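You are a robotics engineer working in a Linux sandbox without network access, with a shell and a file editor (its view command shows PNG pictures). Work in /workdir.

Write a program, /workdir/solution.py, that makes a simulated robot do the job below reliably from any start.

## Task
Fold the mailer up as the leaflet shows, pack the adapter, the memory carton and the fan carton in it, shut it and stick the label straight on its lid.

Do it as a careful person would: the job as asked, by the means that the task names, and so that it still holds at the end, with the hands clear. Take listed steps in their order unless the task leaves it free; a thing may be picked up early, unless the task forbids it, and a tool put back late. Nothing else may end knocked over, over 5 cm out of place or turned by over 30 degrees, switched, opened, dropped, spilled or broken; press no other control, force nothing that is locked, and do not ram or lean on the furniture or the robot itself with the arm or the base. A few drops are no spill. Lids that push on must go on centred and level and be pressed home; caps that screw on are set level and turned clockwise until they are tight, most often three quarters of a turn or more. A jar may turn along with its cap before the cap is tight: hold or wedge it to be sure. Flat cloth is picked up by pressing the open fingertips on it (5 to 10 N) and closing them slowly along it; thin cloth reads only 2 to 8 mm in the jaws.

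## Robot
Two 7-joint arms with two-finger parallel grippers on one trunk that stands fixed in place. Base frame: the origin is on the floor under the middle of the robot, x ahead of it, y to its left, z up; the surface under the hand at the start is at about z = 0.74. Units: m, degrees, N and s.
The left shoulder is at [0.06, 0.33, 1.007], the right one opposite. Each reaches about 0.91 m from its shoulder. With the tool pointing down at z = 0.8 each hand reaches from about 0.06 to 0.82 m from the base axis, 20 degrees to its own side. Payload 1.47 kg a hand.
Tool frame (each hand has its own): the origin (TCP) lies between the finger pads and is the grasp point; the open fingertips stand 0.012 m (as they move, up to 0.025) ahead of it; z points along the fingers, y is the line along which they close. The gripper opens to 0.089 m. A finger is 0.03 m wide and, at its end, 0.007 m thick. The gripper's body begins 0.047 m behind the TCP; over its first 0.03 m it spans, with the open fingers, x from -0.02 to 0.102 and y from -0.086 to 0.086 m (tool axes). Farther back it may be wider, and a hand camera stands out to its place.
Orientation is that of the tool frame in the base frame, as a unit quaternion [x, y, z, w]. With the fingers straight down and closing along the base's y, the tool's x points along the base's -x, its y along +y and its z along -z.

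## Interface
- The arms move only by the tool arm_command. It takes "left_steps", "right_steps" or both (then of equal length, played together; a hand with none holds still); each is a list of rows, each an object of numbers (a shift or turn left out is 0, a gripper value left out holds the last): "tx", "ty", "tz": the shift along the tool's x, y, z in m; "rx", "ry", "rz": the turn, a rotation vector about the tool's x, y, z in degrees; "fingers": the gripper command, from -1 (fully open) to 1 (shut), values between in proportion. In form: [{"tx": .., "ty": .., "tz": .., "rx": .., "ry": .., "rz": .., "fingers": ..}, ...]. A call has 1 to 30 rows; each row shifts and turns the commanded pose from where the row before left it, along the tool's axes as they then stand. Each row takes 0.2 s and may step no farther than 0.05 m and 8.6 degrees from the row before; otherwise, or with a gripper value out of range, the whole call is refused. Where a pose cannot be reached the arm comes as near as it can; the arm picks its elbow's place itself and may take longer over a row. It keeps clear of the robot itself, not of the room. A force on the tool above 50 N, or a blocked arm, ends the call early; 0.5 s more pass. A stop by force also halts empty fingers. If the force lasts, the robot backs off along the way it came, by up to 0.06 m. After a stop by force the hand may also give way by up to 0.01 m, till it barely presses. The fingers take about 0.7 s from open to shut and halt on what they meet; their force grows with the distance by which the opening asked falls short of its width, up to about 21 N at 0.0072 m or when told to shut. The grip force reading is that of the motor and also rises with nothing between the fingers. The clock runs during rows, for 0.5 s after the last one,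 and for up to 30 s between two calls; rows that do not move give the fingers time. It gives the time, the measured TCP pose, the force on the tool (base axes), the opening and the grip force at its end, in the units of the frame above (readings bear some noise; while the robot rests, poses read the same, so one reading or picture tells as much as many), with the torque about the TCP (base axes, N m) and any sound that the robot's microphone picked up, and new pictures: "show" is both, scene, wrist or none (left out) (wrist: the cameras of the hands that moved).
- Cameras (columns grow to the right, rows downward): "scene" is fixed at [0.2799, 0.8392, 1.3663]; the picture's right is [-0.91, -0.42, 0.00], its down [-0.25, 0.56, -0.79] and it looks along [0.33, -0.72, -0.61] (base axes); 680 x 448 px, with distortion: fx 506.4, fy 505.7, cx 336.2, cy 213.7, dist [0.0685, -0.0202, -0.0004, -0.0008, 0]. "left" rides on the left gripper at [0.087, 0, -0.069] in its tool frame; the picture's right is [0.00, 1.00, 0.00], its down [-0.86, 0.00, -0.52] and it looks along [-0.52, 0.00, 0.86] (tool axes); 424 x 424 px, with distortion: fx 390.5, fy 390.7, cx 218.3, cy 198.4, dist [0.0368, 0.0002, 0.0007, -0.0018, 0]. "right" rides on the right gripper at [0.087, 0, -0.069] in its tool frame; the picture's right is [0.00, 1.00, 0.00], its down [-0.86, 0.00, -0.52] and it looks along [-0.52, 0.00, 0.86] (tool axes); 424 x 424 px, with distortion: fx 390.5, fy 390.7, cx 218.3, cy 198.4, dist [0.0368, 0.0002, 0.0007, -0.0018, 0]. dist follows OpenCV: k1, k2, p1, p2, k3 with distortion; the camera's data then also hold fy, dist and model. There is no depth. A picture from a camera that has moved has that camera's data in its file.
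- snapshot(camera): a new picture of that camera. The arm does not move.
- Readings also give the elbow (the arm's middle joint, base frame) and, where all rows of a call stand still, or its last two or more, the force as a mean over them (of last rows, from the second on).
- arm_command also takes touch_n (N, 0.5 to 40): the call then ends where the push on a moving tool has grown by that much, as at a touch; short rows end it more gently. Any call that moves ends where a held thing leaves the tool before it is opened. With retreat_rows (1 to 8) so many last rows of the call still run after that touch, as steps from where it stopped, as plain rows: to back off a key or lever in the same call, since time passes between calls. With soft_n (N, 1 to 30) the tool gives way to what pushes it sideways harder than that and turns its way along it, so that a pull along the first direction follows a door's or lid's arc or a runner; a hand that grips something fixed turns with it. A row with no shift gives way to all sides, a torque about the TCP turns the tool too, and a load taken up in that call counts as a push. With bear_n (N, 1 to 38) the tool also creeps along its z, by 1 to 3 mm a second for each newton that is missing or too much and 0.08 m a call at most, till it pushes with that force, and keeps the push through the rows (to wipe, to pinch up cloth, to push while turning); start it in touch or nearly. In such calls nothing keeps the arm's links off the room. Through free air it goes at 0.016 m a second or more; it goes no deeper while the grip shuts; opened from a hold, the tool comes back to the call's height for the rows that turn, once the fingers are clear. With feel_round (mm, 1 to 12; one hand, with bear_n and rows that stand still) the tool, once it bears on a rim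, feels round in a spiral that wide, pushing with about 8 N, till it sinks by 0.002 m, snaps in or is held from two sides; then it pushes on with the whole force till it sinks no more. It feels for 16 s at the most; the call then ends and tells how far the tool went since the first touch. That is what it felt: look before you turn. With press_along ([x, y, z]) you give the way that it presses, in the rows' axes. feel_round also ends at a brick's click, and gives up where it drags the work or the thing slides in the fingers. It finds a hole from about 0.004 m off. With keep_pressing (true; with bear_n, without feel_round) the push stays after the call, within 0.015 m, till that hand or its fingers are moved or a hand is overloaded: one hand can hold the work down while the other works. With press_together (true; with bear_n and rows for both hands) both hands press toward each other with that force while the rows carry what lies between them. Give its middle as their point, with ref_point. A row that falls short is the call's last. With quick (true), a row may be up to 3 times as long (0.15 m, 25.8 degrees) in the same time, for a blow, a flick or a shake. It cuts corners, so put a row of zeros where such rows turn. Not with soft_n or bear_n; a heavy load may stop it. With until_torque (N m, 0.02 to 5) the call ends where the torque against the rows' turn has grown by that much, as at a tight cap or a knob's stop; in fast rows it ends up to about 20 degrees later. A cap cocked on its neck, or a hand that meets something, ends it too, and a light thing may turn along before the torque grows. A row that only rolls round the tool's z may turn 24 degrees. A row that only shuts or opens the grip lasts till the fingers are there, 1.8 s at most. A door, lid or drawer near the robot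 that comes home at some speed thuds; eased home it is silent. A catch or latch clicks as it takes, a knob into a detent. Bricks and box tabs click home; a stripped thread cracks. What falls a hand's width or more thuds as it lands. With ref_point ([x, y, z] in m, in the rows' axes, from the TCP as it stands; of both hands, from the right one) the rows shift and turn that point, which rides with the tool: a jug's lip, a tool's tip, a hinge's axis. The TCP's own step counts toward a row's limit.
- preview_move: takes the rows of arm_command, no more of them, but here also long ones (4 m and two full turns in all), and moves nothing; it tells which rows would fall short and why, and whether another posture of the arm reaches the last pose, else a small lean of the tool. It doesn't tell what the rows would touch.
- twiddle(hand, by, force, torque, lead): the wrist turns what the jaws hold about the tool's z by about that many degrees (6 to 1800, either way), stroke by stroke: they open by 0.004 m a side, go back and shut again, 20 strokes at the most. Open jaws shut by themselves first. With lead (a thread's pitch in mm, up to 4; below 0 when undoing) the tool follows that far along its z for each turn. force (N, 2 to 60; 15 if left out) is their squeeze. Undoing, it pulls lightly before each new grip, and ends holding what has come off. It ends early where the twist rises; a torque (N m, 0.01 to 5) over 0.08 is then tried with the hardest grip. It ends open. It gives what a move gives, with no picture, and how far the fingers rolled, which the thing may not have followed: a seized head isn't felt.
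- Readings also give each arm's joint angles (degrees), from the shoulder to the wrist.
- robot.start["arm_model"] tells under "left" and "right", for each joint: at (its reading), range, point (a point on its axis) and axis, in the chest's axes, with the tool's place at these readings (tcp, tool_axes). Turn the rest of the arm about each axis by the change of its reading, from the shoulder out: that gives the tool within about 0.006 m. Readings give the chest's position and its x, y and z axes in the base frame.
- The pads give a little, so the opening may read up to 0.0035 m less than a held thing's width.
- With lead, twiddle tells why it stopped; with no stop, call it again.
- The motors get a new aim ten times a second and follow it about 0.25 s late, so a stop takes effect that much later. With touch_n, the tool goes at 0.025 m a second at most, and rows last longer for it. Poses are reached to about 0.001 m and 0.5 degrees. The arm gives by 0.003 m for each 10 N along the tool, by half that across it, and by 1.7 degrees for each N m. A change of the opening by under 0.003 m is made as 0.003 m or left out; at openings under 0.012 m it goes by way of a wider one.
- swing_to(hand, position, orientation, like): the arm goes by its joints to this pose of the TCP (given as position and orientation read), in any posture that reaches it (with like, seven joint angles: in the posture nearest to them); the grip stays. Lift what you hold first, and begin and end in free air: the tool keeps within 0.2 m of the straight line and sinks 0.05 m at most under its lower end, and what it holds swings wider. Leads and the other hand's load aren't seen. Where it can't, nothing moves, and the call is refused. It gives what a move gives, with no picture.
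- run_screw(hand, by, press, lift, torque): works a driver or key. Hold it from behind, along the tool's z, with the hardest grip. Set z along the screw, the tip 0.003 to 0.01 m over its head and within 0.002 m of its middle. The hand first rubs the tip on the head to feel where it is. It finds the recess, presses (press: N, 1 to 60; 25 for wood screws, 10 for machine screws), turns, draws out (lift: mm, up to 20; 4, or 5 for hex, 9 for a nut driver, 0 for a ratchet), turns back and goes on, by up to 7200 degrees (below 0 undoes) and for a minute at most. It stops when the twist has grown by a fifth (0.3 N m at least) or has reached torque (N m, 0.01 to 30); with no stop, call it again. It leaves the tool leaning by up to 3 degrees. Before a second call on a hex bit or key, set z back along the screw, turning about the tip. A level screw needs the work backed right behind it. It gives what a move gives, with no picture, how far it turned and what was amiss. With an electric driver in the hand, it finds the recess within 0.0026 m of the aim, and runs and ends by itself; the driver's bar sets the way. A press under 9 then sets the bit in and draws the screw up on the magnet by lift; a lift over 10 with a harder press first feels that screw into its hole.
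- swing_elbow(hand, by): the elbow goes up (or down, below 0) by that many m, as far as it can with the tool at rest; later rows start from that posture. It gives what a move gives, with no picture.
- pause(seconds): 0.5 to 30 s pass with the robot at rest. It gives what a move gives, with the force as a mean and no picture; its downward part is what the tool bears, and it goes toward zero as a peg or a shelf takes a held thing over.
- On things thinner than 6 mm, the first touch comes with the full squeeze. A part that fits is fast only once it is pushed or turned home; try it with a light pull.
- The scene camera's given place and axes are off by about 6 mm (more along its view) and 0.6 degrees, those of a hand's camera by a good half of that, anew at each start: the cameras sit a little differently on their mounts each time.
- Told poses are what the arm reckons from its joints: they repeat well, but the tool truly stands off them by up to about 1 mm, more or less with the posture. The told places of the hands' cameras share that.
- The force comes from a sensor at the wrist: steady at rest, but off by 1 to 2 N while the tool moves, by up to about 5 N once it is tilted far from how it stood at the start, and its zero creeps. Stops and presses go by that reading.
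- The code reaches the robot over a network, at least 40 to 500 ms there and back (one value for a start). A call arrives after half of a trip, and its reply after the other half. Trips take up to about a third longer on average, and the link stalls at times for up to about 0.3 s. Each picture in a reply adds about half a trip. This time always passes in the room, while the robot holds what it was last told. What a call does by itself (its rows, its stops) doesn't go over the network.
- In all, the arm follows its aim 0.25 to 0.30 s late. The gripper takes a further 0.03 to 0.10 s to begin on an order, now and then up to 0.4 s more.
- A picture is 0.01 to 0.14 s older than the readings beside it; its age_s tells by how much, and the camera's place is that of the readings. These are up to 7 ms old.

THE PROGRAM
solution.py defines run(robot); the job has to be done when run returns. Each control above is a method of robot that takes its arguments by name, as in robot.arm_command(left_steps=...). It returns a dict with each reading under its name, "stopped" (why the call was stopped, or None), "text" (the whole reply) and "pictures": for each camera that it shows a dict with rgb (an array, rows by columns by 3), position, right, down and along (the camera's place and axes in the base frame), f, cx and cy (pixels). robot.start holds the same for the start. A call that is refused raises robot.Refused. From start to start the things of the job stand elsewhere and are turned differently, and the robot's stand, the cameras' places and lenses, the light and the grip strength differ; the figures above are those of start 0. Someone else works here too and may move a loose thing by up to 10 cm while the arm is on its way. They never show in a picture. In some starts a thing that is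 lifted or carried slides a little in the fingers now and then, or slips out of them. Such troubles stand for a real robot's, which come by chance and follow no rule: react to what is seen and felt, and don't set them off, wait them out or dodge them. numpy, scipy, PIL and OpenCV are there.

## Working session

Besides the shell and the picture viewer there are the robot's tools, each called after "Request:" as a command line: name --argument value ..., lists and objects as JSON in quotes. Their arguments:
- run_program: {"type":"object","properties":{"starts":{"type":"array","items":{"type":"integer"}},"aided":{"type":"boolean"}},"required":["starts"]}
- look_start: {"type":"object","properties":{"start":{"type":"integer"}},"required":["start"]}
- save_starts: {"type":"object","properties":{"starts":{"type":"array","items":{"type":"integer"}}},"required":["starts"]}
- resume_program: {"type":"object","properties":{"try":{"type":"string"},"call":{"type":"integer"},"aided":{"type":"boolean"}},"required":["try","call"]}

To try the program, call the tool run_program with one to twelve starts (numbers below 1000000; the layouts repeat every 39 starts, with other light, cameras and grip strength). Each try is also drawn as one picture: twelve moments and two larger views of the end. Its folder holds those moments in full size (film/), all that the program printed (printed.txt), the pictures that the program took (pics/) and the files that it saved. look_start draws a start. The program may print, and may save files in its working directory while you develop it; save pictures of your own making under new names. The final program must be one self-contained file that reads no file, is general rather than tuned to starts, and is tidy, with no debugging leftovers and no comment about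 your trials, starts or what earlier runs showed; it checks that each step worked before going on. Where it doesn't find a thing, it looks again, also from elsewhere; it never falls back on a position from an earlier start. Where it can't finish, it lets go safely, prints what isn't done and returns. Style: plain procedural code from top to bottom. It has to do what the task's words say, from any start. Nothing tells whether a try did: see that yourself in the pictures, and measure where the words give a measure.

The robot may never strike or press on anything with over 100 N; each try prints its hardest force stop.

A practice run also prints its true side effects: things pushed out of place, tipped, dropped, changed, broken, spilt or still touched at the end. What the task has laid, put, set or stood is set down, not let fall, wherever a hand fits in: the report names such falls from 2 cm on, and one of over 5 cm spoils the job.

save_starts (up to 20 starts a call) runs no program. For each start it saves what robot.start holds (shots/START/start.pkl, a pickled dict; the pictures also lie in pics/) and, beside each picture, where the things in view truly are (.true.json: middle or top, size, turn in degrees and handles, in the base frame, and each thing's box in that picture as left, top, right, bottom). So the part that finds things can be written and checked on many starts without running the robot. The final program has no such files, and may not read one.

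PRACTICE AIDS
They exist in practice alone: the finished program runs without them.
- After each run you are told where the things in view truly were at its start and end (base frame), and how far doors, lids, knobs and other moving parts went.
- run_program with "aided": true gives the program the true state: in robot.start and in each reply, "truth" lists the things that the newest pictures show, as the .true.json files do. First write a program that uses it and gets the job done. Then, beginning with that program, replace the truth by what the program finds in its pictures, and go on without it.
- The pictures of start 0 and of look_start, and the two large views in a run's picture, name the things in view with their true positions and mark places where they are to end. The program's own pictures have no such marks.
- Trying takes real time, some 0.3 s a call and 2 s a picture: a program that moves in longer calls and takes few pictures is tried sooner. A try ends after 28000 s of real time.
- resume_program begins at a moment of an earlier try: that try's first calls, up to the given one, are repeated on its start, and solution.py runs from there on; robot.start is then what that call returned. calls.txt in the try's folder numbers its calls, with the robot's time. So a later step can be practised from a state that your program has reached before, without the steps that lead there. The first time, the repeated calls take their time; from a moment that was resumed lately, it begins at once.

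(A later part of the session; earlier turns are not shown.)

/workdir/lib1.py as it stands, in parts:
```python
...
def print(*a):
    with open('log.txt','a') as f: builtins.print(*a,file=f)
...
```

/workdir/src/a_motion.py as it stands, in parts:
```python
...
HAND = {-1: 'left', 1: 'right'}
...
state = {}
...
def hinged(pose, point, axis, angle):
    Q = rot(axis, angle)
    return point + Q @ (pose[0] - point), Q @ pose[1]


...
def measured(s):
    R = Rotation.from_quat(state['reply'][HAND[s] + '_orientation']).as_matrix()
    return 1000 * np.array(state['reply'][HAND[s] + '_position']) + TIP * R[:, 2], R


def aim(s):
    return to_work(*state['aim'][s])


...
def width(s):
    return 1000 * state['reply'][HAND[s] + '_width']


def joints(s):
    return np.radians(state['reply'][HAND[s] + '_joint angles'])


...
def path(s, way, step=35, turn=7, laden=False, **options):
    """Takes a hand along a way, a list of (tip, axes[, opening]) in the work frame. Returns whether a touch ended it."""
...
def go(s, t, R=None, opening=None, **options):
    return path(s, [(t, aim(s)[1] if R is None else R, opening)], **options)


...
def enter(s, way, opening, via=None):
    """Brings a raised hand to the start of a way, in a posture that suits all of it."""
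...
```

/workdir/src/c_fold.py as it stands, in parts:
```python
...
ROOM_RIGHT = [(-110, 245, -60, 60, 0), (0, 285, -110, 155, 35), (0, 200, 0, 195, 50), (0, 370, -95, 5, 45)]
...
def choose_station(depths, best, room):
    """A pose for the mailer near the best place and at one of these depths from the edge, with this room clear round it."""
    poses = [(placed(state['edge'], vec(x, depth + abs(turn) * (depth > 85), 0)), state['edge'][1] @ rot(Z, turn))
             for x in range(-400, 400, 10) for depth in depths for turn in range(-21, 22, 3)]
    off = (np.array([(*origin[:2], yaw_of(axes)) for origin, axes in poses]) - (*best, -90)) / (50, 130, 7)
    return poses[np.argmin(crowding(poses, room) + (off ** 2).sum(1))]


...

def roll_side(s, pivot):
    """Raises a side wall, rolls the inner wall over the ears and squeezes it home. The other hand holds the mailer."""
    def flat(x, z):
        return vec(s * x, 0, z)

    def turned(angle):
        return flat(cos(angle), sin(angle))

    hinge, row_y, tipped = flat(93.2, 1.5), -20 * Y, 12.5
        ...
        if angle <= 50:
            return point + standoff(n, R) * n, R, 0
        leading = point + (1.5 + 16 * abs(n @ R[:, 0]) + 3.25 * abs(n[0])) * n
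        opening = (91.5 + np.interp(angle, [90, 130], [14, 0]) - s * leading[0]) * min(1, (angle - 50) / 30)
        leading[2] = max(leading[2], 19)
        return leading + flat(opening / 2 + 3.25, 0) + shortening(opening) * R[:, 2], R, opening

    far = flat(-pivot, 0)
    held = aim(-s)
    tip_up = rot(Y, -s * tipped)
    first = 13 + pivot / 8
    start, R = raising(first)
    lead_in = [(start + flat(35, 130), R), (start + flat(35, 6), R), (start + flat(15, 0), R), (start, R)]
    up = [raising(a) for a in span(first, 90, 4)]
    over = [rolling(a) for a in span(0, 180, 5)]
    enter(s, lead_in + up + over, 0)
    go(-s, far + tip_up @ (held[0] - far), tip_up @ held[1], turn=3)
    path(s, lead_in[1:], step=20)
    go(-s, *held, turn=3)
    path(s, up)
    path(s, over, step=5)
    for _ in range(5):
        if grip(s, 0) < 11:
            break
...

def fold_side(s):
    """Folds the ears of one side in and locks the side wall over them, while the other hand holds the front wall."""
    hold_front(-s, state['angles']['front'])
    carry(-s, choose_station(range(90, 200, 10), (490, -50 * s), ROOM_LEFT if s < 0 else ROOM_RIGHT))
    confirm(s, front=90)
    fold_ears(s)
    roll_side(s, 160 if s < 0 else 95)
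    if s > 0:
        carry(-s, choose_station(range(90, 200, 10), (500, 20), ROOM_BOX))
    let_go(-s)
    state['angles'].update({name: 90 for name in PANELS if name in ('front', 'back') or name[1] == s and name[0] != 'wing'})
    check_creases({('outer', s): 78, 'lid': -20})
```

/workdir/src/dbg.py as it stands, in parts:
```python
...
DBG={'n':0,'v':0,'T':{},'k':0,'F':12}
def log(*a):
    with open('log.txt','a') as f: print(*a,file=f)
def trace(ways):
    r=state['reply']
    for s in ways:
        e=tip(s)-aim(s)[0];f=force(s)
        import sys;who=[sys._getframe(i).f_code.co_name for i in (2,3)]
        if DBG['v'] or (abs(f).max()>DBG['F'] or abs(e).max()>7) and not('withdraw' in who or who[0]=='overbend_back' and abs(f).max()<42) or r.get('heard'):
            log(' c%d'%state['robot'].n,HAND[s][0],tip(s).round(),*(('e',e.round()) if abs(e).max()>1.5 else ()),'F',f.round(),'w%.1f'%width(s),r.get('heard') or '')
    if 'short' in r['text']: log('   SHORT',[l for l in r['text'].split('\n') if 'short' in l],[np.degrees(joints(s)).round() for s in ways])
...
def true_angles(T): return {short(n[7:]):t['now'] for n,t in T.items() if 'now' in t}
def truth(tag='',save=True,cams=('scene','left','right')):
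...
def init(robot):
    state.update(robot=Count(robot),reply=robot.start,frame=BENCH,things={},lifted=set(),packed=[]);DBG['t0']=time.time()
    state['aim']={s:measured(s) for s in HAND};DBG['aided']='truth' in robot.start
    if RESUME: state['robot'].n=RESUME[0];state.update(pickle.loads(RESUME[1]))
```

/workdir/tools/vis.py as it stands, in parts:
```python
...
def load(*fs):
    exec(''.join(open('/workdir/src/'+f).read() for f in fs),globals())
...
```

```bash
cd /workdir && cat src/b_vision.py
```

```text
EYE = vec(87, 0, -69 - TIP)
BENCH = (vec(0, 0, 740), np.eye(3))


def rectangle(x0, x1, y0, y1):
    return [(x0, y0), (x1, y0), (x1, y1), (x0, y1)]


# The blank, panel by panel: the panel it hangs on, the way it extends from its crease, its outline.
PANELS = {
    'base': (None, Y, rectangle(-93.2, 93.2, -59, 59)),
    'front': ('base', -Y, rectangle(-90, 90, -121.5, -59)),
    'back': ('base', Y, rectangle(-90, 90, 59, 121.8)),
    'lid': ('back', Y, rectangle(-82, 82, 121.8, 236.5)),
    'flap': ('lid', Y, [(78, 236.5), (78, 277), (72, 289), (60, 295), (-60, 295), (-72, 289), (-78, 277), (-78, 236.5)]),
}
PANELS.update({(name, s): (parent if parent in PANELS else (parent, s), s * X, [(s * x, y) for x, y in outline])
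               for s in HAND for name, parent, outline in (
    ('front ear', 'front', [(90, -62), (146, -62), (146, -104), (121, -118), (90, -118)]),
    ('back ear', 'back', [(90, 62), (146, 62), (146, 104), (121, 118), (90, 118)]),
    ('wing', 'lid', [(82, 125), (102, 131), (118, 143), (130, 158), (136.5, 178), (136.5, 212), (82, 230)]),
    ('outer', 'base', rectangle(93.2, 156.3, -60.5, 60.5)),
    ('top', 'outer', rectangle(156.3, 163.1, -58, 58)),
    ('inner', 'top', rectangle(163.1, 226.8, -57, 57)))})


def pose_at(x, y, yaw, z=740):
    return vec(x, y, z), rot(Z, yaw)


def yaw_of(R):
    return np.degrees(np.arctan2(R[1, 0], R[0, 0]))


def placed(pose, points):
    return pose[0] + points @ pose[1].T


def along_outline(outline, step):
    corners = np.array(outline, float)
    return np.array([a + (b - a) * k for a, b in zip(corners, np.roll(corners, -1, 0))
                     for k in span(0, 1, step / np.linalg.norm(b - a))])


def at_heights(points, *heights):
    return np.vstack([np.c_[points, np.full(len(points), z)] for z in heights])


RIMS = {name: at_heights(along_outline(outline, 7), 0, 3) for name, (_, _, outline) in PANELS.items()}


def folded(angles):
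    """Points round the edges of each panel when the creases stand at these angles."""
    poses = {None: (np.zeros(3), np.eye(3))}
    for name, (parent, outward, _) in PANELS.items():
        crease = (RIMS[name] @ outward).min() * outward + 1.5 * Z
        Q = rot(np.cross(outward, Z), angles.get(name, 0))
        poses[name] = placed(poses[parent], crease - Q @ crease), poses[parent][1] @ Q
    return [placed(poses[name], RIMS[name]) for name in PANELS]


def project(pic, points, mount=None):
    """Columns and rows at which points of the base frame show in a picture."""
    mount = state['mount'][pic['hand']] if mount is None else mount
    seen = ((points - pic['eye']) @ pic['axes'] - mount[:3]) @ cv2.Rodrigues(np.radians(mount[3:]))[0]
    depth = np.maximum(seen[..., 2], 10)
    x, y = np.clip(seen[..., 0] / depth, -3, 3), np.clip(seen[..., 1] / depth, -3, 3)
    k1, k2, p1, p2, _ = pic['dist']
    r = np.minimum(x * x + y * y, 1)
    gain = 1 + k1 * r + k2 * r * r + 2 * p1 * y + 2 * p2 * x
    return np.stack([pic['f'] * (x * gain + p2 * r) + pic['cx'], pic['fy'] * (y * gain + p1 * r) + pic['cy']], -1)


def sample(image, pixels, order=1):
    return map_coordinates(image, [pixels[..., 1], pixels[..., 0]], order=order)


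def silhouette(pic, parts):
    mask = np.zeros(pic['rgb'].shape[:2], np.uint8)
    for points in parts:
        cv2.fillConvexPoly(mask, cv2.convexHull(np.int32(16 * project(pic, points))), 1, shift=4)
    return mask


def hand_parts(pose, opening):
    """Corner points of the fingers, the gripper's body and its camera."""
    gap, end = opening / 2, -shortening(opening)
    parts = [at_heights(rectangle(-28, 28, -62, 62), -72, -200), at_heights(rectangle(-55, 105, -25, 25), -92, -146)]
    for side in (1, -1):
        parts.append(at_heights(rectangle(-17, 17, side * gap, side * (gap + 14)), end + 1, end - 41))
        parts.append(np.vstack([parts[-1][4:], at_heights(rectangle(-20, 20, side * gap, side * (gap + 50)), end - 61)]))
    return [placed(pose, part) for part in parts]


def develop(s, pic, hidden):
    """Adds to a picture its colour channels and the mask of the pixels that the robot leaves clear."""
    logs = np.log(cv2.GaussianBlur(np.float32(pic['rgb']), (0, 0), 0.7) + 4)
    pic.update(hand=s, eye=1000 * np.array(pic['position']), axes=np.stack([pic['right'], pic['down'], pic['along']], 1),
               light=logs.mean(2), warm=logs[..., 0] - logs[..., 2], red=logs[..., 0] - logs[..., 1])
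    pic['clear'] = np.float32(1 - cv2.dilate(silhouette(pic, hidden), np.ones((25, 25))))
    return pic


def card_mask(pic):
    mask = np.uint8(pic['warm'] > state['grey'][pic['hand']] + 0.29)
    return cv2.medianBlur(cv2.morphologyEx(cv2.medianBlur(mask, 3), cv2.MORPH_CLOSE, np.ones((3, 3))), 3)


def signed_distance(mask):
    inside, outside = (cv2.distanceTransform(m, cv2.DIST_L2, 5) for m in (mask, 1 - mask))
    return np.where(mask, 0.5 - np.minimum(inside, 99), np.minimum(outside, 99) - 0.5)


def search_mailer(pics, angles, guess, reach, turn, step):
    """The pose near a guess at which the mailer best covers the brown in the pictures."""
    points = np.vstack(folded(angles))[::9]
    offsets = np.array([(x, y, 0) for x in span(-reach[0] - step, reach[0], step) for y in span(-reach[1] - step, reach[1], step)])
    evidence = [cv2.GaussianBlur(pic['clear'] * (cv2.dilate(card_mask(pic), np.ones((9, 9))) - 0.8), (0, 0), 3) for pic in pics]
    best = (-np.inf, guess)
    for yaw in yaw_of(guess[1]) + span(-turn - step / 2.5, turn, step / 2.5):
        moved = placed((guess[0], rot(Z, yaw)), points) + offsets[:, None]
        scores = sum(sample(image, project(pic, moved), 0).sum(1) for pic, image in zip(pics, evidence))
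        if scores.max() > best[0]:
            best = scores.max(), (guess[0] + offsets[scores.argmax()], rot(Z, yaw))
    return best[1]


def fit_mailer(pics, angles, pose, free=(), calibrate=False):
    """Fits the mailer's outline to the pictures. Returns its pose, its angles and the share of the outline that matches."""
    fields = [signed_distance(card_mask(pic)) for pic in pics]
    first = np.r_[pose[0][:2], yaw_of(pose[1]), 0, [angles.get(name, 0) for name in free], np.zeros(12 * calibrate)]
    spread = np.r_[200, 200, 60, 0.1, [25] * len(free), [2, 2, 3, 0.25, 0.25, 0.25] * 2 * calibrate]

    def parts(v):
        return [placed(pose_at(*v[:3]), rim) for rim in folded({**angles, **dict(zip(free, v[4:]))})]

    def mounts(v):
        return {-1: v[-12:-6], 1: v[-6:]} if calibrate else state['mount']

    def misses(v, chosen):
        points = np.vstack(parts(v))
        return np.concatenate([sample(field, project(pic, points[k], mounts(v)[pic['hand']])) + v[3]
                               for pic, field, k in zip(pics, fields, chosen)])

    v = first.copy()
    for tolerance in (20, 20, 12, 8, 5, 3, 2, 2, 1.5, 1.5):
        state['mount'], shape, chosen = mounts(v), parts(v), []
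        for pic in pics:
            pixels = project(pic, np.vstack(shape))
            outline = signed_distance(cv2.morphologyEx(silhouette(pic, shape), cv2.MORPH_CLOSE, np.ones((5, 5))))
            chosen.append((sample(outline, pixels) > -1.2) & (sample(pic['clear'], pixels) > 0.99)
                          & (pixels.min(1) > 4) & (pixels.max(1) < len(outline) - 5))
        miss = misses(v, chosen)
        if len(miss) < 30:
            return pose, angles, 0
        J = np.stack([(misses(v + d, chosen) - misses(v - d, chosen)) / (2 * d.sum()) for d in np.diag(np.minimum(spread / 2, 0.6))], 1)
        weighted = J.T * 0.25 / (1 + (miss / tolerance) ** 2)
        v = v - np.linalg.solve(weighted @ J + np.diag(spread ** -2.0), weighted @ miss + (v - first) / spread ** 2)
    return pose_at(*v[:3]), {**angles, **dict(zip(free, v[4:]))}, np.mean(abs(miss) < 3)


def find_edge(pics):
    """The pose of the bench's near edge, where its cool grey gives way to the floor; the y axis points inward."""
    depths, across = np.arange(200.0, 600, 3), np.arange(-600.0, 600, 15)
    grid = np.array([[(a, d, 0) for a in across] for d in depths])
    best = (-np.inf, None)
    maps = [(pic, np.clip(cv2.blur(pic['warm'], (5, 5)) - state['grey'][pic['hand']], 0, 0.2),
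             pic['clear'] * (1 - cv2.dilate(card_mask(pic), np.ones((9, 9))))) for pic in pics]
    for yaw in np.arange(-135.0, -45):
        pose, scores = pose_at(0, 0, yaw), 0
        for pic, warm, usable in maps:
            near, far = (project(pic, placed(pose, grid + by * Y)) for by in (-6, 6))
            scores += ((sample(warm, near, 0) - sample(warm, far, 0)) * sample(usable, near, 0) * sample(usable, far, 0)).sum(1)
        if scores.max() > best[0]:
            best = scores.max(), (placed(pose, depths[scores.argmax()] * Y), pose[1])
    return best[1], best[0]


# How the things look from above: rectangles, each with the channel that steps at its border and by how much.
LOOKS = {
    'adapter': [('light', 0.6, rectangle(-29.8, 21, -16.4, 16.4)), ('light', -0.35, rectangle(-43.5, 43.5, -21.5, 21.5))],
    'memory carton': [('light', 0.4, rectangle(-28.4, 28.4, -12.4, 12.4)), ('warm', -0.3, rectangle(-39, 39, -20, 20))],
    'fan carton': [('light', 0.2, rectangle(-27, 27, -27, 27)), ('red', 0.05, rectangle(-20, 20, -3, 3))],
    'label': [('light', 0.4, rectangle(-51, 51, -46, 46)), ('light', -0.4, rectangle(-59, 59, 46, 96))],
    'stuck label': [('warm', -0.3, rectangle(-51, 51, -46, 46))],
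}


def probes(outline, gap):
    """Points just inside and just outside each side of a rectangle."""
    corners = np.c_[outline, np.zeros(4)]
    sides = np.roll(corners, -1, 0) - corners
    points = corners[:, None] + sides[:, None] * np.linspace(0.1, 0.9, 7)[:, None]
    inward = np.array([np.cross(Z, unit(side)) for side in sides])[:, None]
    return np.stack([points + gap * inward, points - gap * inward])


def search_thing(name, pic, near, reach):
    """The best match for a thing within reach of a point at the height of its top, and how good it is."""
    cell, border = 2.5, 50
    count = int(reach / cell)
    steps = np.arange(-count - border, count + border + 1) * cell
    pixels = project(pic, near + np.stack(np.meshgrid(steps, steps, 0, indexing='ij'), -1)[:, :, 0])
    maps = {channel: np.where(sample(pic['clear'], pixels) > 0.99, sample(pic[channel], pixels), np.nan) for channel, _, _ in LOOKS[name]}
    best = (-np.inf, None)
    for yaw in range(0, 360, 6):
        R, matches = rot(Z, yaw), []
        for channel, step, outline in LOOKS[name]:
            for side in np.rint(probes(outline, 3) @ R.T / cell + border).astype(int).swapaxes(0, 1):
                inside, outside = (sum(maps[channel][i:i + 2 * count + 1, j:j + 2 * count + 1] for i, j, _ in half) for half in side)
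                matches.append(np.clip(np.nan_to_num(inside - outside) / (7 * step), -1, 1))
        scores = np.mean(matches, 0)
        i, j = np.unravel_index(scores.argmax(), scores.shape)
        if scores[i, j] > best[0]:
            best = scores[i, j], (near + cell * vec(i - count, j - count, 0), R)
    return best


def fit_thing(name, pics, pose):
    """Refines a thing's pose, with two pictures its height too. Returns how good the match is and the pose."""
    def matches(v, look, gap):
        channel, step, outline = look
        points = placed(pose_at(*v, *([] if len(pics) > 1 else [pose[0][2]])), probes(outline, gap))
        return np.array([-np.diff(sample(pic[channel], project(pic, points)).mean(2), axis=0) for pic in pics]) / step

    v = np.r_[pose[0][:2], yaw_of(pose[1]), pose[0][2]][:3 + (len(pics) > 1)]
    for gaps in ((2, 4), (0.7, 1.5)):
        v = minimize(lambda u: -sum(np.arcsinh(2 * matches(u, LOOKS[name][0], gap)).sum() for gap in gaps), v, method='Nelder-Mead',
                     options={'initial_simplex': v + 2 * np.eye(len(v) + 1, len(v), -1), 'xatol': 0.05, 'fatol': 0.01}).x
    return np.clip([matches(v, look, 3) for look in LOOKS[name]], -1, 1).mean(), pose_at(*np.r_[v, pose[0][2]][:4])
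```

```bash
cd /workdir && cat src/d_pack.py src/e_lid.py src/f_label.py
```

```text
ITEMS = {'adapter': (88, 44, 24), 'memory carton': (78, 40, 17), 'fan carton': (54, 54, 18)}
FLOOR, BITE, FARTHEST = 3, 12, 735


def distance_out(pose):
    return np.linalg.norm(pose[0][:2] - [60, 330])


def spin(t, camera):
    """How far a camera direction is turned from the left arm's own; the wrist cannot pass 180 degrees."""
    r = radial(-1, t)
    return np.degrees(np.arctan2(np.cross(r, camera)[2], r @ camera))


def upright(t, turn):
    """The left hand pointing down at t, tipped outward only as far as the arm's length demands."""
    r = radial(-1, t)
    tipped = np.interp(distance_out(to_base(t, np.eye(3))), [695, FARTHEST], [0, 7])
    return t, rot(np.cross(r, Z), tipped) @ ori(-Z, rot(Z, turn) @ r)


def rake(name, pose):
    """Hooks two fingertips behind an item that lies too far out and draws it toward the robot."""
    centre, axes = to_work(*pose)
    out = max(np.r_[axes.T[:2], -axes.T[:2]], key=lambda axis: axis @ radial(-1, centre))
    R = ori(unit(radial(-1, centre) + out) * sin(47) - Z * cos(47), Z)
    deeper = np.interp(distance_out(pose), [825, 845], [5, 0])
    t = centre + (abs(out @ axes) @ ITEMS[name] / 2 + 18 + deeper) * out + (3 - deeper) * Z
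    pull = -(distance_out(pose) - 685) * out
    enter(-1, [(t - 8 * out + 25 * Z, R), (t, R), (t + pull, R)], 34, above(t + pull))
    path(-1, [(t + 10 * Z, R), (t, R)], touch_n=4)
    go(-1, aim(-1)[0] + pull, step=5)
    go(-1, aim(-1)[0] + 10 * out + 200 * Z)


def in_box(name):
    """The pose of an item's top, or None if the item is not in the box."""
    pics = look(-1, [vec(-70, -25, 410), vec(30, -25, 410)], vec(0, -20, 0))
    guesses = [search_thing(name, unclaimed(pics[1], name), state['frame'][0] + (FLOOR + ITEMS[name][2] + z) * Z, 70) for z in (0, 20)]
    score, pose = fit_thing(name, pics, max(guesses, key=lambda guess: guess[0])[1])
    report_thing(name, score, pose, pics[1], 1)  #D
    if score < 0.7 or (abs(to_work(*pose)[0]) > (70, 45, 55)).any():
        return None
    state['things'][name] = pose
    return pose


def bring_way(t, camera, inside):
    """Poses down to an item at t and from there into the box."""
    level, first, last = ori(-Z, -Y), spin(t, camera), spin(inside, -Y)
    last = np.clip(last + 360 * np.sign(first) * (abs(last) > 165), -140, 140)
    aside, front = vec(min(t[0], -250), t[1], 60), vec(-230, -20, 60)
    across = [upright(t * [1, 1, 0] + 60 * Z, first), upright(aside, (2 * first + last) / 3),
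              upright((aside + front) / 2, (first + 2 * last) / 3), upright(front, last),
              upright(front + [20, 0, 38], last), (vec(inside[0], -10, 98), level)]
    if (abs(t[:2]) < (85, 58)).all():
        across = [upright(t * [1, 1, 0] + 60 * Z, first)]
    return [upright(t + z * Z, first) for z in (100, 28, 0)], across + [(vec(inside[0], 0, min(86, across[-1][0][2])), level)], [(inside, level)]


def grip_height(name, x, top):
    """Height of the fingertips on an item; near the box's side walls the fingers reach less deep."""
    wide = ITEMS[name][1]
    return max(top - BITE, (22 - 0.55 * max(0, 66 - abs(x) - wide / 2)) * (abs(x) < 85)) - shortening(wide)


def bring(name, pose, set_at):
    """Picks an item up and sets it down in the box."""
    _, wide, high = ITEMS[name]
    centre, axes = to_work(*pose)
    t, inside = vec(*centre[:2], grip_height(name, *centre[::2])), vec(set_at, 0, grip_height(name, set_at, FLOOR + high))
    down, across, into = min((bring_way(t, rot(Z, turn) @ axes[:, 0], inside) for turn in range(0, 360, 90 if name == 'fan carton' and centre[2] < 22 else 180)),
                             key=lambda way: posture_for(-1, sum(way, []))[0] + 50 * (abs(t[0]) < 190) * way[0][0][1][1, 0])
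    enter(-1, down + across + into, wide + 18, above(t - max(0, distance_out(pose) - 540) * radial(-1, t)))
    confirm(1)
    score, now = fit_thing(name, [picture(-1)], pose)
    if score < 0.85: log('pre %.2f' % score, now[0] - pose[0])  #D
    if score < 0.7 or np.linalg.norm(now[0] - pose[0]) > 5:
        raise Trouble(f'the {name} has moved')
    go(-1, *down[1])
    if go(-1, *down[2], touch_n=8) or abs(grip(-1, wide - 4) - wide) > 2.5:
        raise Trouble(f'the fingers did not get round the {name}')
    state['lifted'].add(name)
    path(-1, across, laden=True)
    go(-1, inside, touch_n=5, laden=True)
    if tip(-1)[2] > inside[2] + 2: log('set', tip(-1), inside, '%.1f' % width(-1), state['reply']['left_grasp_force'])  #D
    grip(-1, wide + 6)
    go(-1, inside * [1, 1, 0] + 55 * Z, step=15)


def slide_left(name, start, end):
    """Pushes an item along the box's floor with the shut fingers."""
    half = ITEMS[name][1] / 2
    grip(-1, 0)
    path(-1, [(vec(start + half + 16, 0, z), aim(-1)[1]) for z in (55, np.interp(start + half + 16, [45, 62], [9, 15]))], step=15)
    path(-1, [(vec(end + half + x, 0, z), aim(-1)[1]) for x, z in ((12.5, 9), (20, 12))], step=5)


def corners(name):
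    long, wide, _ = vec(*ITEMS[name]) / 2
    return placed(to_work(*state['things'][name]), at_heights(rectangle(-long, long, -wide, wide), 0))


def within_reach(name):
    """Finds an item on the bench, and draws it nearer or moves the box away from it where the hand could not take it."""
    for _ in range(4):
        pose = find_thing(name)
        if distance_out(pose) > FARTHEST:
            rake(name, pose)
        elif (abs(to_work(*pose)[0][:2]) < (175, 135)).all():
            hold_front(1, 90, 43)
            carry(1, choose_station(range(90, 200, 10), state['frame'][0][:2], ROOM_BOX))
            let_go(1)
            locate()
        else:
            return pose
    raise Trouble(f'the {name} is out of reach')


def pack_next():
    """Packs the next item to the right of those that are in; if the adapter lies out of reach behind the others, it comes last."""
    edge = max([-72] + [corners(name)[:, 0].max() for name in state['packed']])
    order = state.setdefault('order', list(ITEMS)[::-1] if 'order' in state or distance_out(state['things']['adapter']) > FARTHEST else list(ITEMS))
    name, last = order[len(state['packed'])], len(state['packed']) == 2
    half = ITEMS[name][1] / 2
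    set_at = min(edge + half + (0.5 if last else np.interp(edge, [-28, -15], [22, 12])), 79 - half)
    pose = name in state['lifted'] and in_box(name)
    if not pose or abs(corners(name)[:, 0]).max() < 62 and abs(to_work(*pose)[1][0, 0]) < 0.4:
        bring(name, pose or within_reach(name), set_at)
        if not last and set_at + half < 52:
            slide_left(name, set_at, edge + half)
        path(-1, [(aim(-1)[0] * [1, 1, 0] + 80 * Z, aim(-1)[1]), (vec(0, -25, 130), aim(-1)[1])])
        go(-1, *upright(vec(-120, -60, 260), np.clip(spin(vec(0, 0, 0), -Y), -120, 120)), step=45)
        locate()
        if not in_box(name):
            raise Trouble(f'the {name} is not in the box')
        if corners(name)[:, 1].min() < -53:
            raise Trouble(f'the {name} lies in the way of the flap')
    state['packed'].append(name)



LID = vec(0, 59, 64.3)


def ahead(angle):
    """Direction of a panel that has tipped forward from upright by this angle."""
    return fore(90 - angle)


def bend_flap(s, rest, top=130):
    """Pinches the end of the tuck flap and rolls it well over."""
    way = [(LID + 114.7 * Z + 42 * ahead(a) + 64 * s * X, ori(-s * X, -ahead(a))) for a in np.r_[rest, span(rest, top, 6)]]
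    t, R = way[0]
    enter(s, [(t + 70 * s * X, R)] + way, 50)
    go(s, t)
    pinch(s)
    path(s, way)
    pause(3)
    path(s, way[:-11:-1])
    grip(s, 24)
    go(s, aim(s)[0] + 100 * s * X)
    park(s)


def bend_wing(s, top=166):
    """Pushes a wing round with one finger and squeezes it toward the lid, which the other finger backs."""
    R = leaning(s, 70, 0, Z)

    def at(angle):
        along, n = vec(s * cos(angle), -sin(angle), 0), vec(s * sin(angle), cos(angle), 0)
        pad = vec(82 * s, 59, 126) + 36 * along + (1.5 + 16 * abs(n @ R[:, 0])) * n + np.interp(angle, [0, 45, 90], [12.5, 7, 0]) * Y
        opening = max(0, np.interp(angle, [60, 100], [66, 60.5]) - pad[1])
        return pad + opening / 2 * Y + shortening(opening) * R[:, 2], R, opening

    t = at(0)[0] + 25 * Y
    way = [(t + [70 * s, 0, 50], R), (t, R)] + [at(a) for a in np.r_[0, span(0, top, 5)]]
    enter(s, way, 0)
    path(s, way)
    pause(3)
    path(s, [at(a) for a in span(top, 75, 10)])
    go(s, aim(s)[0] + [70 * s, 0, 30])
    park(s)


def bend_lid(s):
    """Bends a wing of the upright lid inward, with the left one the flap too."""
    hold_front(-s, 90, 43)
    if state['angles'].get('flap', 0) < 55:
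        bend_flap(s, state['angles'].get('flap', 0))
        state['angles']['flap'] = 74
    bend_wing(s)
    state['angles']['wing', s] = 92
    let_go(-s)
    check_creases({'lid': -20, 'flap': 55, ('wing', s): 75})


def shut_way(s, camera):
    reach = 26

    def at(lid, tilt, opening):
        R = ori(ahead(180 + tilt), camera * s * X)
        rear = (25 - 5 * camera) * s * X + LID + (114.7 - reach) * ahead(lid) + 1.5 * ahead(lid - 90)
        return rear + opening / 2 * ahead(90 + tilt) + shortening(opening) * R[:, 2], R, opening

    def pinching(lid, flap):
        return at(lid, lid + flap / 2 - 90, 2 * reach * cos(flap / 2) + 3 * sin(flap / 2) - 1)

    tipping = [shifted(at(0, 0, 88), [0, 12, z]) for z in (90, 10)] + [at(a, 0, 88) for a in span(0, 50, 4)] + [at(50, 0, 68)]
    tucking = [pinching(a, np.interp(a, [66, 76], [118, 108])) for a in span(50, 76, 3)]
    pressing = [at(77, 33, 44), at(80, 15, 50)] + [at(a, 0, 56) for a in span(80, 89, 3)]
    return tipping + [pinching(50, a) for a in span(80, 118, 4)], tucking, pressing


def shut_lid():
    """Straddles the lid's front fold, pinches the flap in behind the front wall and presses the lid home."""
    s, camera = easiest([(s, camera) for s in HAND for camera in (1, -1)], shut_way)
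    tipping, tucking, pressing = shut_way(s, camera)
    pin(-s, vec(-94 * s, -39, 67), leaning(-s, 22, 0, -s * X), 14, 18)
    enter(s, tipping + tucking + pressing, 88)
    path(s, tipping)
    withdraw(-s, 90)
    park(-s)
    path(s, tucking)
    path(s, pressing, touch_n=20)
    go(s, aim(s)[0] - 10 * Z, touch_n=12)
    pause(2)
    go(s, aim(s)[0] + 50 * Z, step=10)
    park(s)
    state['angles'].update(lid=90, flap=90)
    check_creases({'lid': 85})


LABEL_AT = vec(20, 0, 66)


def corner_pinch(corner, slant, camera):
    """The pose, from the middle of the flat label, of fingers that hold one of its front corners."""
    return vec(corner * (38 - slant / 10), -31 - 14 * abs(sin(slant)), 0), ori(rot(Z, corner * slant) @ Y, camera * X)


def peel_way(hold):
    """Poses, in the label's frame, that lead to the hold, and poses that peel the label off from its side."""
    def at(angle):
        return shifted(hinged(hold, -15 * Y, X, -angle), 75 * Z)

    side = np.sign(hold[0][0])
    lead_in = [shifted(at(20), by) for by in ([0, -30, 110], [0, -30, 3], [0, 0, -2])]
    peeled = hinged(at(3), vec(17 * side, 0, 75), Y, -12 * side)
    return lead_in, [at(20), at(12), at(3), peeled, shifted(peeled, 10 * Z)], [shifted(at(25), 120 * Z)]


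def lay_way(hold):
    """Poses that set the label's far edge on the lid and lower the rest, and poses that lead away."""
    R = rot(X, -25) @ hold[1]
    way = [(LABEL_AT + hinged(hold, 45 * Y, X, -a)[0], R) for a in span(60, 9, 4)]
    return [shifted(way[0], 60 * Z)] + way, [shifted(way[-1], by - 40 * R[:, 2]) for by in (5 * Z, vec(110, 0, 150))]


def choose_pinch(label):
    """The hold with which the right hand peels and lays the label most easily and keeps clear of the box."""
    def cost(corner, slant, camera):
        hold = corner_pinch(corner, slant, camera)
        way = [(placed(label, t), label[1] @ R) for t, R in sum(peel_way(hold), [])]
        arm = placed(way[5], np.array([(55, 0, -110)] + [(0, 0, -z) for z in range(60, 340, 20)]))
        gap = np.linalg.norm(np.maximum(0, abs(arm[:, :2]) - [96, 61]), axis=1).min()
        return posture_for(1, way + sum(lay_way(hold), []))[0] + max(corner * slant / 20, -corner * slant / 8) + max(0, (80 - gap) / 8) ** 2

    how = min(((corner, slant, camera) for corner in (1, -1) for slant in (0, -25, 25, 50) for camera in (1, -1)), key=lambda how: cost(*how))
    log('hold', how, '%.1f' % cost(*how))  #D
    return corner_pinch(*how)


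def peel_label():
    """Takes the label off its feeder with the right hand. Returns the hold."""
    label = to_work(*shifted(find_thing('label'), -75 * Z))
    hold = choose_pinch(label)
    lead_in, peel, lift = ([(placed(label, t), label[1] @ R) for t, R in way] for way in peel_way(hold))
    enter(1, lead_in + peel + lift + sum(lay_way(hold), []), 24, lead_in[0][0] + 60 * Z)
    path(1, lead_in, step=20)
    grip(1, 0)
    path(1, peel, step=3, turn=4)
    log('peeled', tip(1) - aim(1)[0], '%.1f' % width(1))  #D
    if np.linalg.norm(tip(1) - aim(1)[0]) > 3:
        raise Trouble('the label does not come off its feeder')
    path(1, lift, laden=True)
    return hold


def stick_label():
    """Lays the label on the lid and presses it down all over."""
    go(-1, vec(-330, 30, HIGH_UP), step=45)
    way, away = lay_way(peel_label())
    go(1, *way[0], step=20, laden=True)
    confirm(-1)
    path(1, way, step=8)
    t, R = LABEL_AT + 30 * Y, leaning(-1, 22, -8, Y)
    enter(-1, [(t - 70 * R[:, 2], R), (t, R)], 0, vec(-200, 60, HIGH_UP))
    press(-1, t, 8)
    go(1, aim(1)[0] + [0, 2, 5], opening=12)
    path(1, away)
    for y in (30, 0, -30):
        for x in vec(0, -20, -42, 20, 42) + 5:
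            path(-1, [shifted(aim(-1), 14 * Z), (LABEL_AT + [x, y, 12], aim(-1)[1])], step=15)
            if not go(-1, LABEL_AT + [x, y, -14], touch_n=5):
                raise Trouble('felt no lid under the label')
    park(-1)
    locate('lid')
    pic, = look(1, [LABEL_AT + [0, -20, 300]], LABEL_AT)
    truth('end', 1, ('right',))  #D
    score, pose = fit_thing('stuck label', [pic], search_thing('stuck label', pic, placed(state['frame'], LABEL_AT), 40)[1])
    report_thing('label', score, pose, pic, 1)  #D
    park(1)
    if score < 0.7 or abs((yaw_of(to_work(*pose)[1]) + 90) % 180 - 90) > 5:
        raise Trouble('the label does not lie straight on the lid')
```

```bash
cd /workdir && ./lg 200 086_start4 | head -70; ls runs/086_start4
```

```text
--- 086_start4
c44 box [439 252] -107.1 sh0.97 edge 302 11 12.5
== survey c46
c72 fan carton 0.50 [-311 239 24] 167 err [428.8 -19.4 0] 39.0
c83 fan carton 0.23 [-291 279 36] -156 err [460.7 -50.2 12.5] -14.1
c105 label 0.72 [355 177 77] 33 err [-0.5 0.7 0.7] 0.2
c113 box [439 252] -107.1 sh0.98 
c136 box [360 137] -91.8 sh0.97 
c158 box [360 119] -90.6 sh0.95 
c188 box [425 193] -90.6 sh0.97 BW=36/ FW=64/ 
== crease_walls c188 1.0/-0.2/98 0.5/-0.1/98 0.5/-0.0/98
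c224 box [427 195] -90.7 sh0.96 BW=97/ FW=55/ LBE=-36/ RBE=-36/-38 
== overbend_back c224 0.4/-0.0/97
TROUBLE c233 the mailer has moved fold_side confirm 0.3/0.3/94 11.6/4.0/56
 # 1 trouble BW=93 FW=90 [1 1 2] 0 0
c247 box [493 198] -81.1 sh0.55 err [1 7.4] 1.9 BW=97/91 FW=55/64 
c255 box [489 198] -82.7 sh0.56 err [0.3 3.1] 0.3 BW=97/91 FW=55/64 
enter 1 cost 6.8 [45 -22 -12 142 26 19 85]
 c295 l [-87 -19 72] F [-1 0 1] w0.0 click, click
c309 box [472 203] -88.2 sh0.96 L=-2/0 LOW=89/90 
== fold_side c309 0.5/0.2/53 1.8/1.0/66
enter 1 cost 6.3 [44 -15 -5 126 26 51 120]
 c337 l [-52 -57 41] e [-9 2 6] F [-19 -3 8] w2.9 
 c349 l [-49 -59 40] e [-6 0 6] F [-11 -6 13] w3.2 
c361 box [491 121] -90.4 sh0.85 L=-1/0 RIW=90/26 ROW=94/3 
== fold_side c361 0.4/0.0/95 2.4/-0.1/93
c396 box [491 121] -90.4 sh0.84 RIW=90/26 
c403 adapter 0.64 [-45 -2 45] -90 err [-3.2 -5.2 17.7] 0.2
TROUBLE c403 the adapter is not in the box pack_next 0.4/-0.1/85
 # 2 trouble BW=89 FW=91 LIW=94 [0 0 1] -1 0
c414 box [491 121] -90.4 sh0.83 RIW=90/26 
c421 adapter 0.65 [-44 -2 44] -91 err [-3 -5.4 17.4] 0.0
c425 adapter 0.32 [-366 -164 31] -54 err [-163.4 317.4 4.2] 37.0
c429 adapter 0.51 [-327 348 30] 72 err [348.2 275.4 3] -17.0
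c433 adapter 0.45 [-237 328 30] -108 err [328.2 185.4 3] -17.0
c437 adapter 0.41 [-379 -97 30] 108 err [-96.8 330.4 3] 19.0
c441 adapter 0.43 [-377 293 30] -78 err [293.2 325.4 3] 13.0
c452 adapter 0.16 [-50 -11 10] 83 err [6.2 1.9 -16.8] 0.9
TROUBLE c452 the adapter was not found pack_next within_reach find_thing
 # 3 trouble BW=91 L=4 LBE=90 [1 -27 1] -8 0
c463 box [458 121] -97.2 sh0.39 err [0.7 -5.8] 0.8 RIW=90/26 RWT=90/0 
c471 box [463 121] -97.8 sh0.60 RIW=90/26 ROW=94/3 RWT=90/0 
c478 adapter 0.88 [-50 3 31] -91 err [-1.6 0.8 4] 0.3
== pack_next c478
c514 box [461 114] -99.3 sh0.62 err [0.2 -2.7] 0.7 RIW=90/26 RWT=90/0 
c521 memory carton 1.00 [-14 0 19] 90 err [-0.7 -0.1 -0.6] 0.4
== pack_next c521 1.3/-0.0/58
c553 box [461 114] -99.1 sh0.63 err [0.2 -2.8] 0.9 RIW=90/26 RWT=90/0 
c560 fan carton 1.00 [34 -2 23] -90 err [-2 0.5 1.5] -0.2
== pack_next c560 0.3/-0.1/52
 c581 l [-57 55 127] e [-9 1 1] F [-12 1 2] w27.2 
c598 box [461 116] -98.9 sh0.85 L=6/4 LLW=92/49 RIW=90/26 RWT=90/0 TF=71/73 
== bend_lid c598 1.6/-0.5/71
c625 box [461 116] -98.9 sh0.87 L=1/2 LLW=92/48 RIW=90/26 RLW=86/96 RWT=90/0 TF=72/73 
== bend_lid c625 4.5/-0.4/79
 c638 r [28 -40 87] e [-2 -1 10] F [6 -4 16] w32.6 
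c653 box [410 70] -101.8 sh0.88 L=3/5 LLW=92/22 RIW=90/24 RLW=86/95 ROW=94/2 RWT=90/-1 
TROUBLE c653 the card has sprung back shut_lid check_creases 1.9/-0.3/87
 # 4 trouble [0 -1 1] 0 0
c664 box [409 70] -101.8 sh0.85 LLW=92/22 RIW=90/24 RLW=86/95 ROW=94/2 RWT=90/-1 
c693 box [390 73] -104.0 sh0.72 L=41/52 LLW=92/-6 RIW=90/24 RLW=86/95 ROW=94/3 RWT=90/-1 
TROUBLE c693 the card has sprung back shut_lid check_creases 2.1/-0.2/85
 # 5 trouble [1 1 1] 0 0
c704 box [389 73] -103.9 sh0.71 L=41/52 LLW=92/-6 RIW=90/24 RLW=86/95 ROW=94/3 RWT=90/-1 
c731 box [389 67] -109.4 sh0.67 L=41/53 LLW=92/-6 RIW=90/24 RLW=86/95 ROW=94/4 RWT=90/-1 TF=90/72 
TROUBLE c731 the card has sprung back shut_lid check_creases 5.3/0.1/67
 # 6 trouble [1 2 1] 0 0
c742 box [388 66] -109.6 sh0.65 err [-0.4 -2.1] -0.6 L=41/53 LLW=92/-6 RIW=90/24 RLW=86/95 ROW=94/4 RWT=90/-1 TF=90/72 
TROUBLE c745 the mailer has moved shut_lid pin confirm 25.2/0.9/54
 # 7 trouble BW=91 FW=91 LIW=85 [0 2 1] 1 0
calls.txt
film
film.png
log.txt
m01.pkl
m05.pkl
m06.pkl
m07.pkl
m08.pkl
m09.pkl
m10.pkl
m11.pkl
m12.pkl
m13.pkl
m14.pkl
m16.pkl
m24.pkl
m25.pkl
m27.pkl
m29.pkl
m31.pkl
m32.pkl
m33.pkl
m34.pkl
m35.pkl
m36.pkl
m37.pkl
m38.pkl
pics
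printed.txt
s01_trouble.png
s02_trouble.png
s03_trouble.png
s04_trouble.png
s05_trouble.png
s06_trouble.png
s07_trouble.png
solution.py
state105.pkl
state188.pkl
state224.pkl
state309.pkl
state361.pkl
state46.pkl
state478.pkl
state521.pkl
state560.pkl
state57.pkl
state598.pkl
state625.pkl
state68.pkl
state94.pkl
t02.pkl
t03.pkl
t04.pkl
t15.pkl
t17.pkl
t18.pkl
t19.pkl
t20.pkl
t21.pkl
t22.pkl
t23.pkl
t26.pkl
t28.pkl
t30.pkl
```

```bash
cd /workdir && sed -n 309,362p runs/086_start4/calls.txt | cut -c1-170; ls runs/086_start4/film
```

```text
309 480.6 s snapshot
310 483.3 s swing_to
311 485.2 s arm_command
312 485.3 s snapshot
313 486.7 s arm_command
314 487.9 s arm_command
315 488.8 s arm_command
316 490.1 s arm_command
317 492.1 s arm_command
318 492.2 s snapshot
319 496.6 s swing_to
320 498.3 s arm_command
321 500.1 s arm_command
322 506.6 s arm_command
323 510.2 s pause
324 512.8 s arm_command
325 515.1 s arm_command
326 518.5 s arm_command
327 524.8 s arm_command
328 528.4 s pause
329 530.8 s arm_command
330 533.0 s arm_command
331 534.1 s arm_command
332 535.5 s arm_command
333 538.7 s swing_to
334 540.3 s arm_command
335 542.0 s arm_command
336 544.6 s arm_command
337 546.2 s arm_command
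338 550.3 s arm_command
339 556.9 s arm_command
340 559.2 s arm_command
341 560.2 s arm_command
342 561.5 s arm_command
343 562.5 s arm_command
344 563.8 s arm_command
345 565.5 s arm_command
346 567.0 s arm_command
347 568.4 s arm_command
348 569.6 s arm_command
349 573.0 s arm_command
350 574.9 s arm_command
351 576.0 s arm_command
352 577.2 s arm_command
353 578.9 s arm_command
354 581.4 s swing_to
355 582.2 s arm_command
356 583.1 s arm_command
357 583.2 s snapshot
358 586.8 s swing_to
359 587.6 s arm_command
360 588.5 s arm_command
361 588.5 s snapshot
362 591.2 s swing_to
00_0s.png
01_48s.png
02_95s.png
03_137s.png
04_222s.png
05_342s.png
06_513s.png
07_644s.png
08_775s.png
09_911s.png
10_1089s.png
11_1172s.png
```

View /workdir/runs/086_start4/s02_trouble.png

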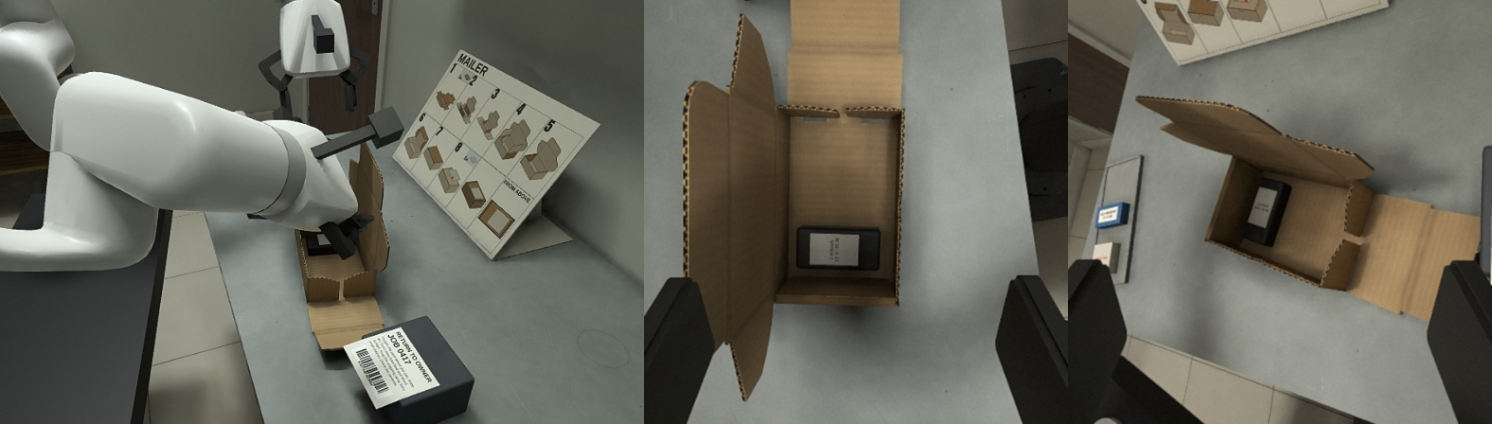

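```bash
cd /workdir && cat > r2.py <<'E'

def run(robot):
    state.clear()
    init(robot); state['aim'] = {s: measured(s) for s in HAND}
    log({s:(measured(s)[0].round(),np.degrees(joints(s)).round(),width(s)) for s in HAND})
    T=truth('now'); log(T.get('mailer'), true_angles(T))
E
./mk r2.py 086_start4 309
```

```text
(no output)
```

Request:
resume_program --try "086_start4" --call 335 --aided true

```text
start 4: the program ran to its end; ended at 542 s after 3 calls; force stops 0; side effects: post box front is still touched; picture: runs/087_start4/film.png
truly, at the start (base frame, m): mailer middle [0.44, 0.252, 0.741], turned -107.0 degrees; adapter middle [0.477, 0.554, 0.758], turned -69.0 degrees; mailer inside top [0.443, 0.25, 0.743], turned -107.0 degrees; memory carton middle [0.406, 0.528, 0.754], turned -69.0 degrees; fan carton middle [0.33, 0.499, 0.755], turned -69.0 degrees; label middle [0.504, -0.14, 0.815], turned -74.0 degrees; mailer right inner wall middle [0.383, 0.066, 0.741], turned to 0.0 degrees (shut 90.0, open 0.0); mailer right wall top middle [0.393, 0.099, 0.741], turned to 0.0 degrees (shut 90.0, open 0.0); grey work tray middle [0.4, 0.526, 0.744], turned -69.0 degrees; mailer right outer wall middle [0.403, 0.132, 0.741], turned to -0.0 degrees (shut 90.0, open 0.0); mailer right back ear middle [0.491, 0.114, 0.741], turned to 0.0 degrees (shut 90.0, open 0.0); mailer right front ear middle [0.32, 0.167, 0.741], turned to -0.0 degrees (shut 90.0, open 0.0); mailer left front ear middle [0.388, 0.389, 0.741], turned to -0.0 degrees (shut 90.0, open 0.0); mailer left inner wall middle [0.497, 0.437, 0.741], turned to 0.0 degrees (shut 90.0, open 0.0); mailer left wall top middle [0.486, 0.404, 0.741], turned to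 0.0 degrees (shut 90.0, open 0.0); mailer left outer wall middle [0.476, 0.371, 0.741], turned to -0.0 degrees (shut 90.0, open 0.0)
truly, at the end (base frame, m): mailer middle [0.446, 0.264, 0.759], turned -94.0 degrees; adapter middle [0.477, 0.554, 0.758], turned -69.0 degrees; mailer inside top [0.45, 0.264, 0.76], turned -94.0 degrees; memory carton middle [0.406, 0.528, 0.754], turned -69.0 degrees; fan carton middle [0.33, 0.499, 0.755], turned -69.0 degrees; label middle [0.504, -0.14, 0.815], turned -74.0 degrees; mailer left front ear middle [0.42, 0.36, 0.773], turned to 89.5 degrees (shut 90.0, open 0.0); mailer front wall middle [0.388, 0.274, 0.79], turned to 89.8 degrees (shut 90.0, open 0.0); mailer left wall top middle [0.453, 0.364, 0.805], turned to 85.3 degrees (shut 90.0, open 0.0); mailer left inner wall middle [0.452, 0.355, 0.775], turned to 94.0 degrees (shut 90.0, open 0.0); mailer left outer wall middle [0.453, 0.361, 0.773], turned to 89.6 degrees (shut 90.0, open 0.0); mailer left back ear middle [0.486, 0.356, 0.773], turned to 89.5 degrees (shut 90.0, open 0.0); mailer back wall middle [0.506, 0.265, 0.79], turned to 89.2 degrees (shut 90.0, open 0.0); mailer left lid wing middle [0.514, 0.385, 0.859], turned to 4.6 degrees (shut 90.0, open 0.0); mailer right inner wall middle [0.433, 0.074, 0.795], turned to 1.1 degrees (shut 90.0, open 0.0); mailer lid middle [0.509, 0.281, 0.877], turned to -0.4 degrees (shut 90.0, open 0.0)
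truly, parts that move: mailer right inner wall turns from 90 (shut) to 0 (open) degrees: 0 at the start, 0 to 1.3 on the way, 1.1 at the end; mailer right wall top turns from 90 (shut) to 0 (open) degrees: 0 at the start, -0.1 to 5.2 on the way, 1.2 at the end; mailer right outer wall turns from 90 (shut) to 0 (open) degrees: -0 at the start, -0.5 to 2.4 on the way, 0.5 at the end; mailer right back ear turns from 90 (shut) to 0 (open) degrees: 0 at the start, -73.7 to 158.3 on the way, 90.7 at the end; mailer right front ear turns from 90 (shut) to 0 (open) degrees: -0 at the start, -1.5 to 155.7 on the way, 89 at the end; mailer left front ear turns from 90 (shut) to 0 (open) degrees: -0 at the start, -3.1 to 155.9 on the way, 89.5 at the end; mailer left inner wall turns from 90 (shut) to 0 (open) degrees: 0 at the start, 0 to 109.9 on the way, 94 at the end; mailer left wall top turns from 90 (shut) to 0 (open) degrees: 0 at the start, 0 to 92.4 on the way, 85.3 at the end
```

```bash
cd /workdir && cat runs/087_start4/log.txt | cut -c1-600; python3 - <<'E'
import pickle,numpy as np
np.set_printoptions(precision=1,suppress=True)
s=pickle.load(open('runs/086_start4/state309.pkl','rb'));print(s['frame'],s['edge'],s['things']['label'])
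E
```

```text
{-1: (array([390., 316., 785.]), array([-17.,   7.,  -5., 144.,  45.,  59.,  31.]), 2.9), 1: (array([409.,  19., 903.]), array([ 85., -11., -41., 145., 109.,  14., -51.]), 0.0)}
  # 1 now BW=89 FW=90 LBE=90 LFE=90 LIW=94 LLW=5 LOW=90 LWT=85 RFE=89 [-62. -24.  19.] -6 10
{'name': 'mailer', 'centre': [0.446, 0.264, 0.759], 'size': [0.186, 0.118, 0.003], 'yaw': -94.0, 'tilt': 10, 'foot_top_z': [0.74, 0.777]} {'LFE': 89.5, 'FW': 89.8, 'LWT': 85.3, 'LIW': 94.0, 'LOW': 89.6, 'LBE': 89.5, 'BW': 89.2, 'LLW': 4.6, 'RIW': 1.1, 'L': -0.4, 'RFE': 89.0}
(array([471.9, 203. , 740. ]), array([[ 0.,  1.,  0.],
       [-1.,  0.,  0.],
       [ 0.,  0.,  1.]])) (array([296.5,  57.6, 740. ]), array([[ 0.2,  1. ,  0. ],
       [-1. ,  0.2,  0. ],
       [ 0. ,  0. ,  1. ]])) (array([ 503.5, -139.3,  816.7]), array([[ 0.3,  1. ,  0. ],
       [-1. ,  0.3,  0. ],
       [ 0. ,  0. ,  1. ]]))
```

View /workdir/runs/087_start4/s01_now.png

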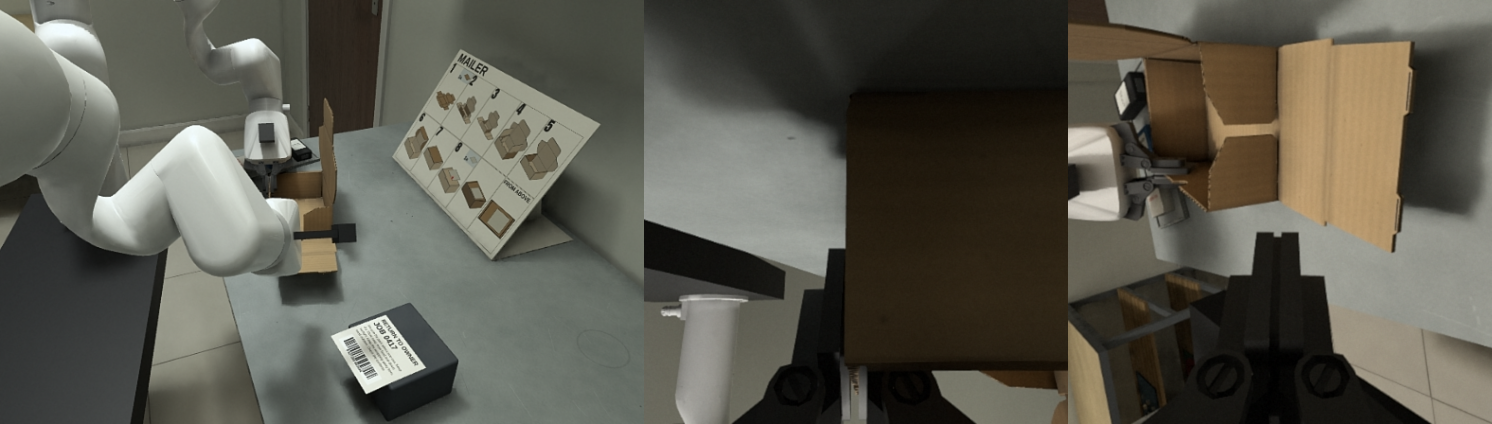

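```bash
cd /workdir && python3 - <<'E'
src=open('src/c_fold.py').read()
a=src.index('def roll_side');b=src.index('def fold_side')
f=src[a:b]
f=f[:f.index('    enter(s, lead_in')]
f=f.replace("held = aim(-s)","held = hinged(aim(-s), far, Y, s*tipped)")
f+='''    DBG['v']=1
    log(start,R)
    path(s, lead_in[1:], step=20);trace([-s]);truth('a')
    go(-s, *held, turn=3);trace([s]);truth('b')
    path(s, up[:3]);trace([-s]);truth('c')
    path(s, up[3:8]);trace([-s]);truth('d')
def run(robot):
    state.clear()
    init(robot); state['aim'] = {s: measured(s) for s in HAND}
    state['frame']=choose_station(range(90, 200, 10), (490, -50), ROOM_RIGHT)
    roll_side(1,95)
'''
open('r2.py','w').write('\n'+f)
E
./mk r2.py 086_start4 309
```

```text
(no output)
```

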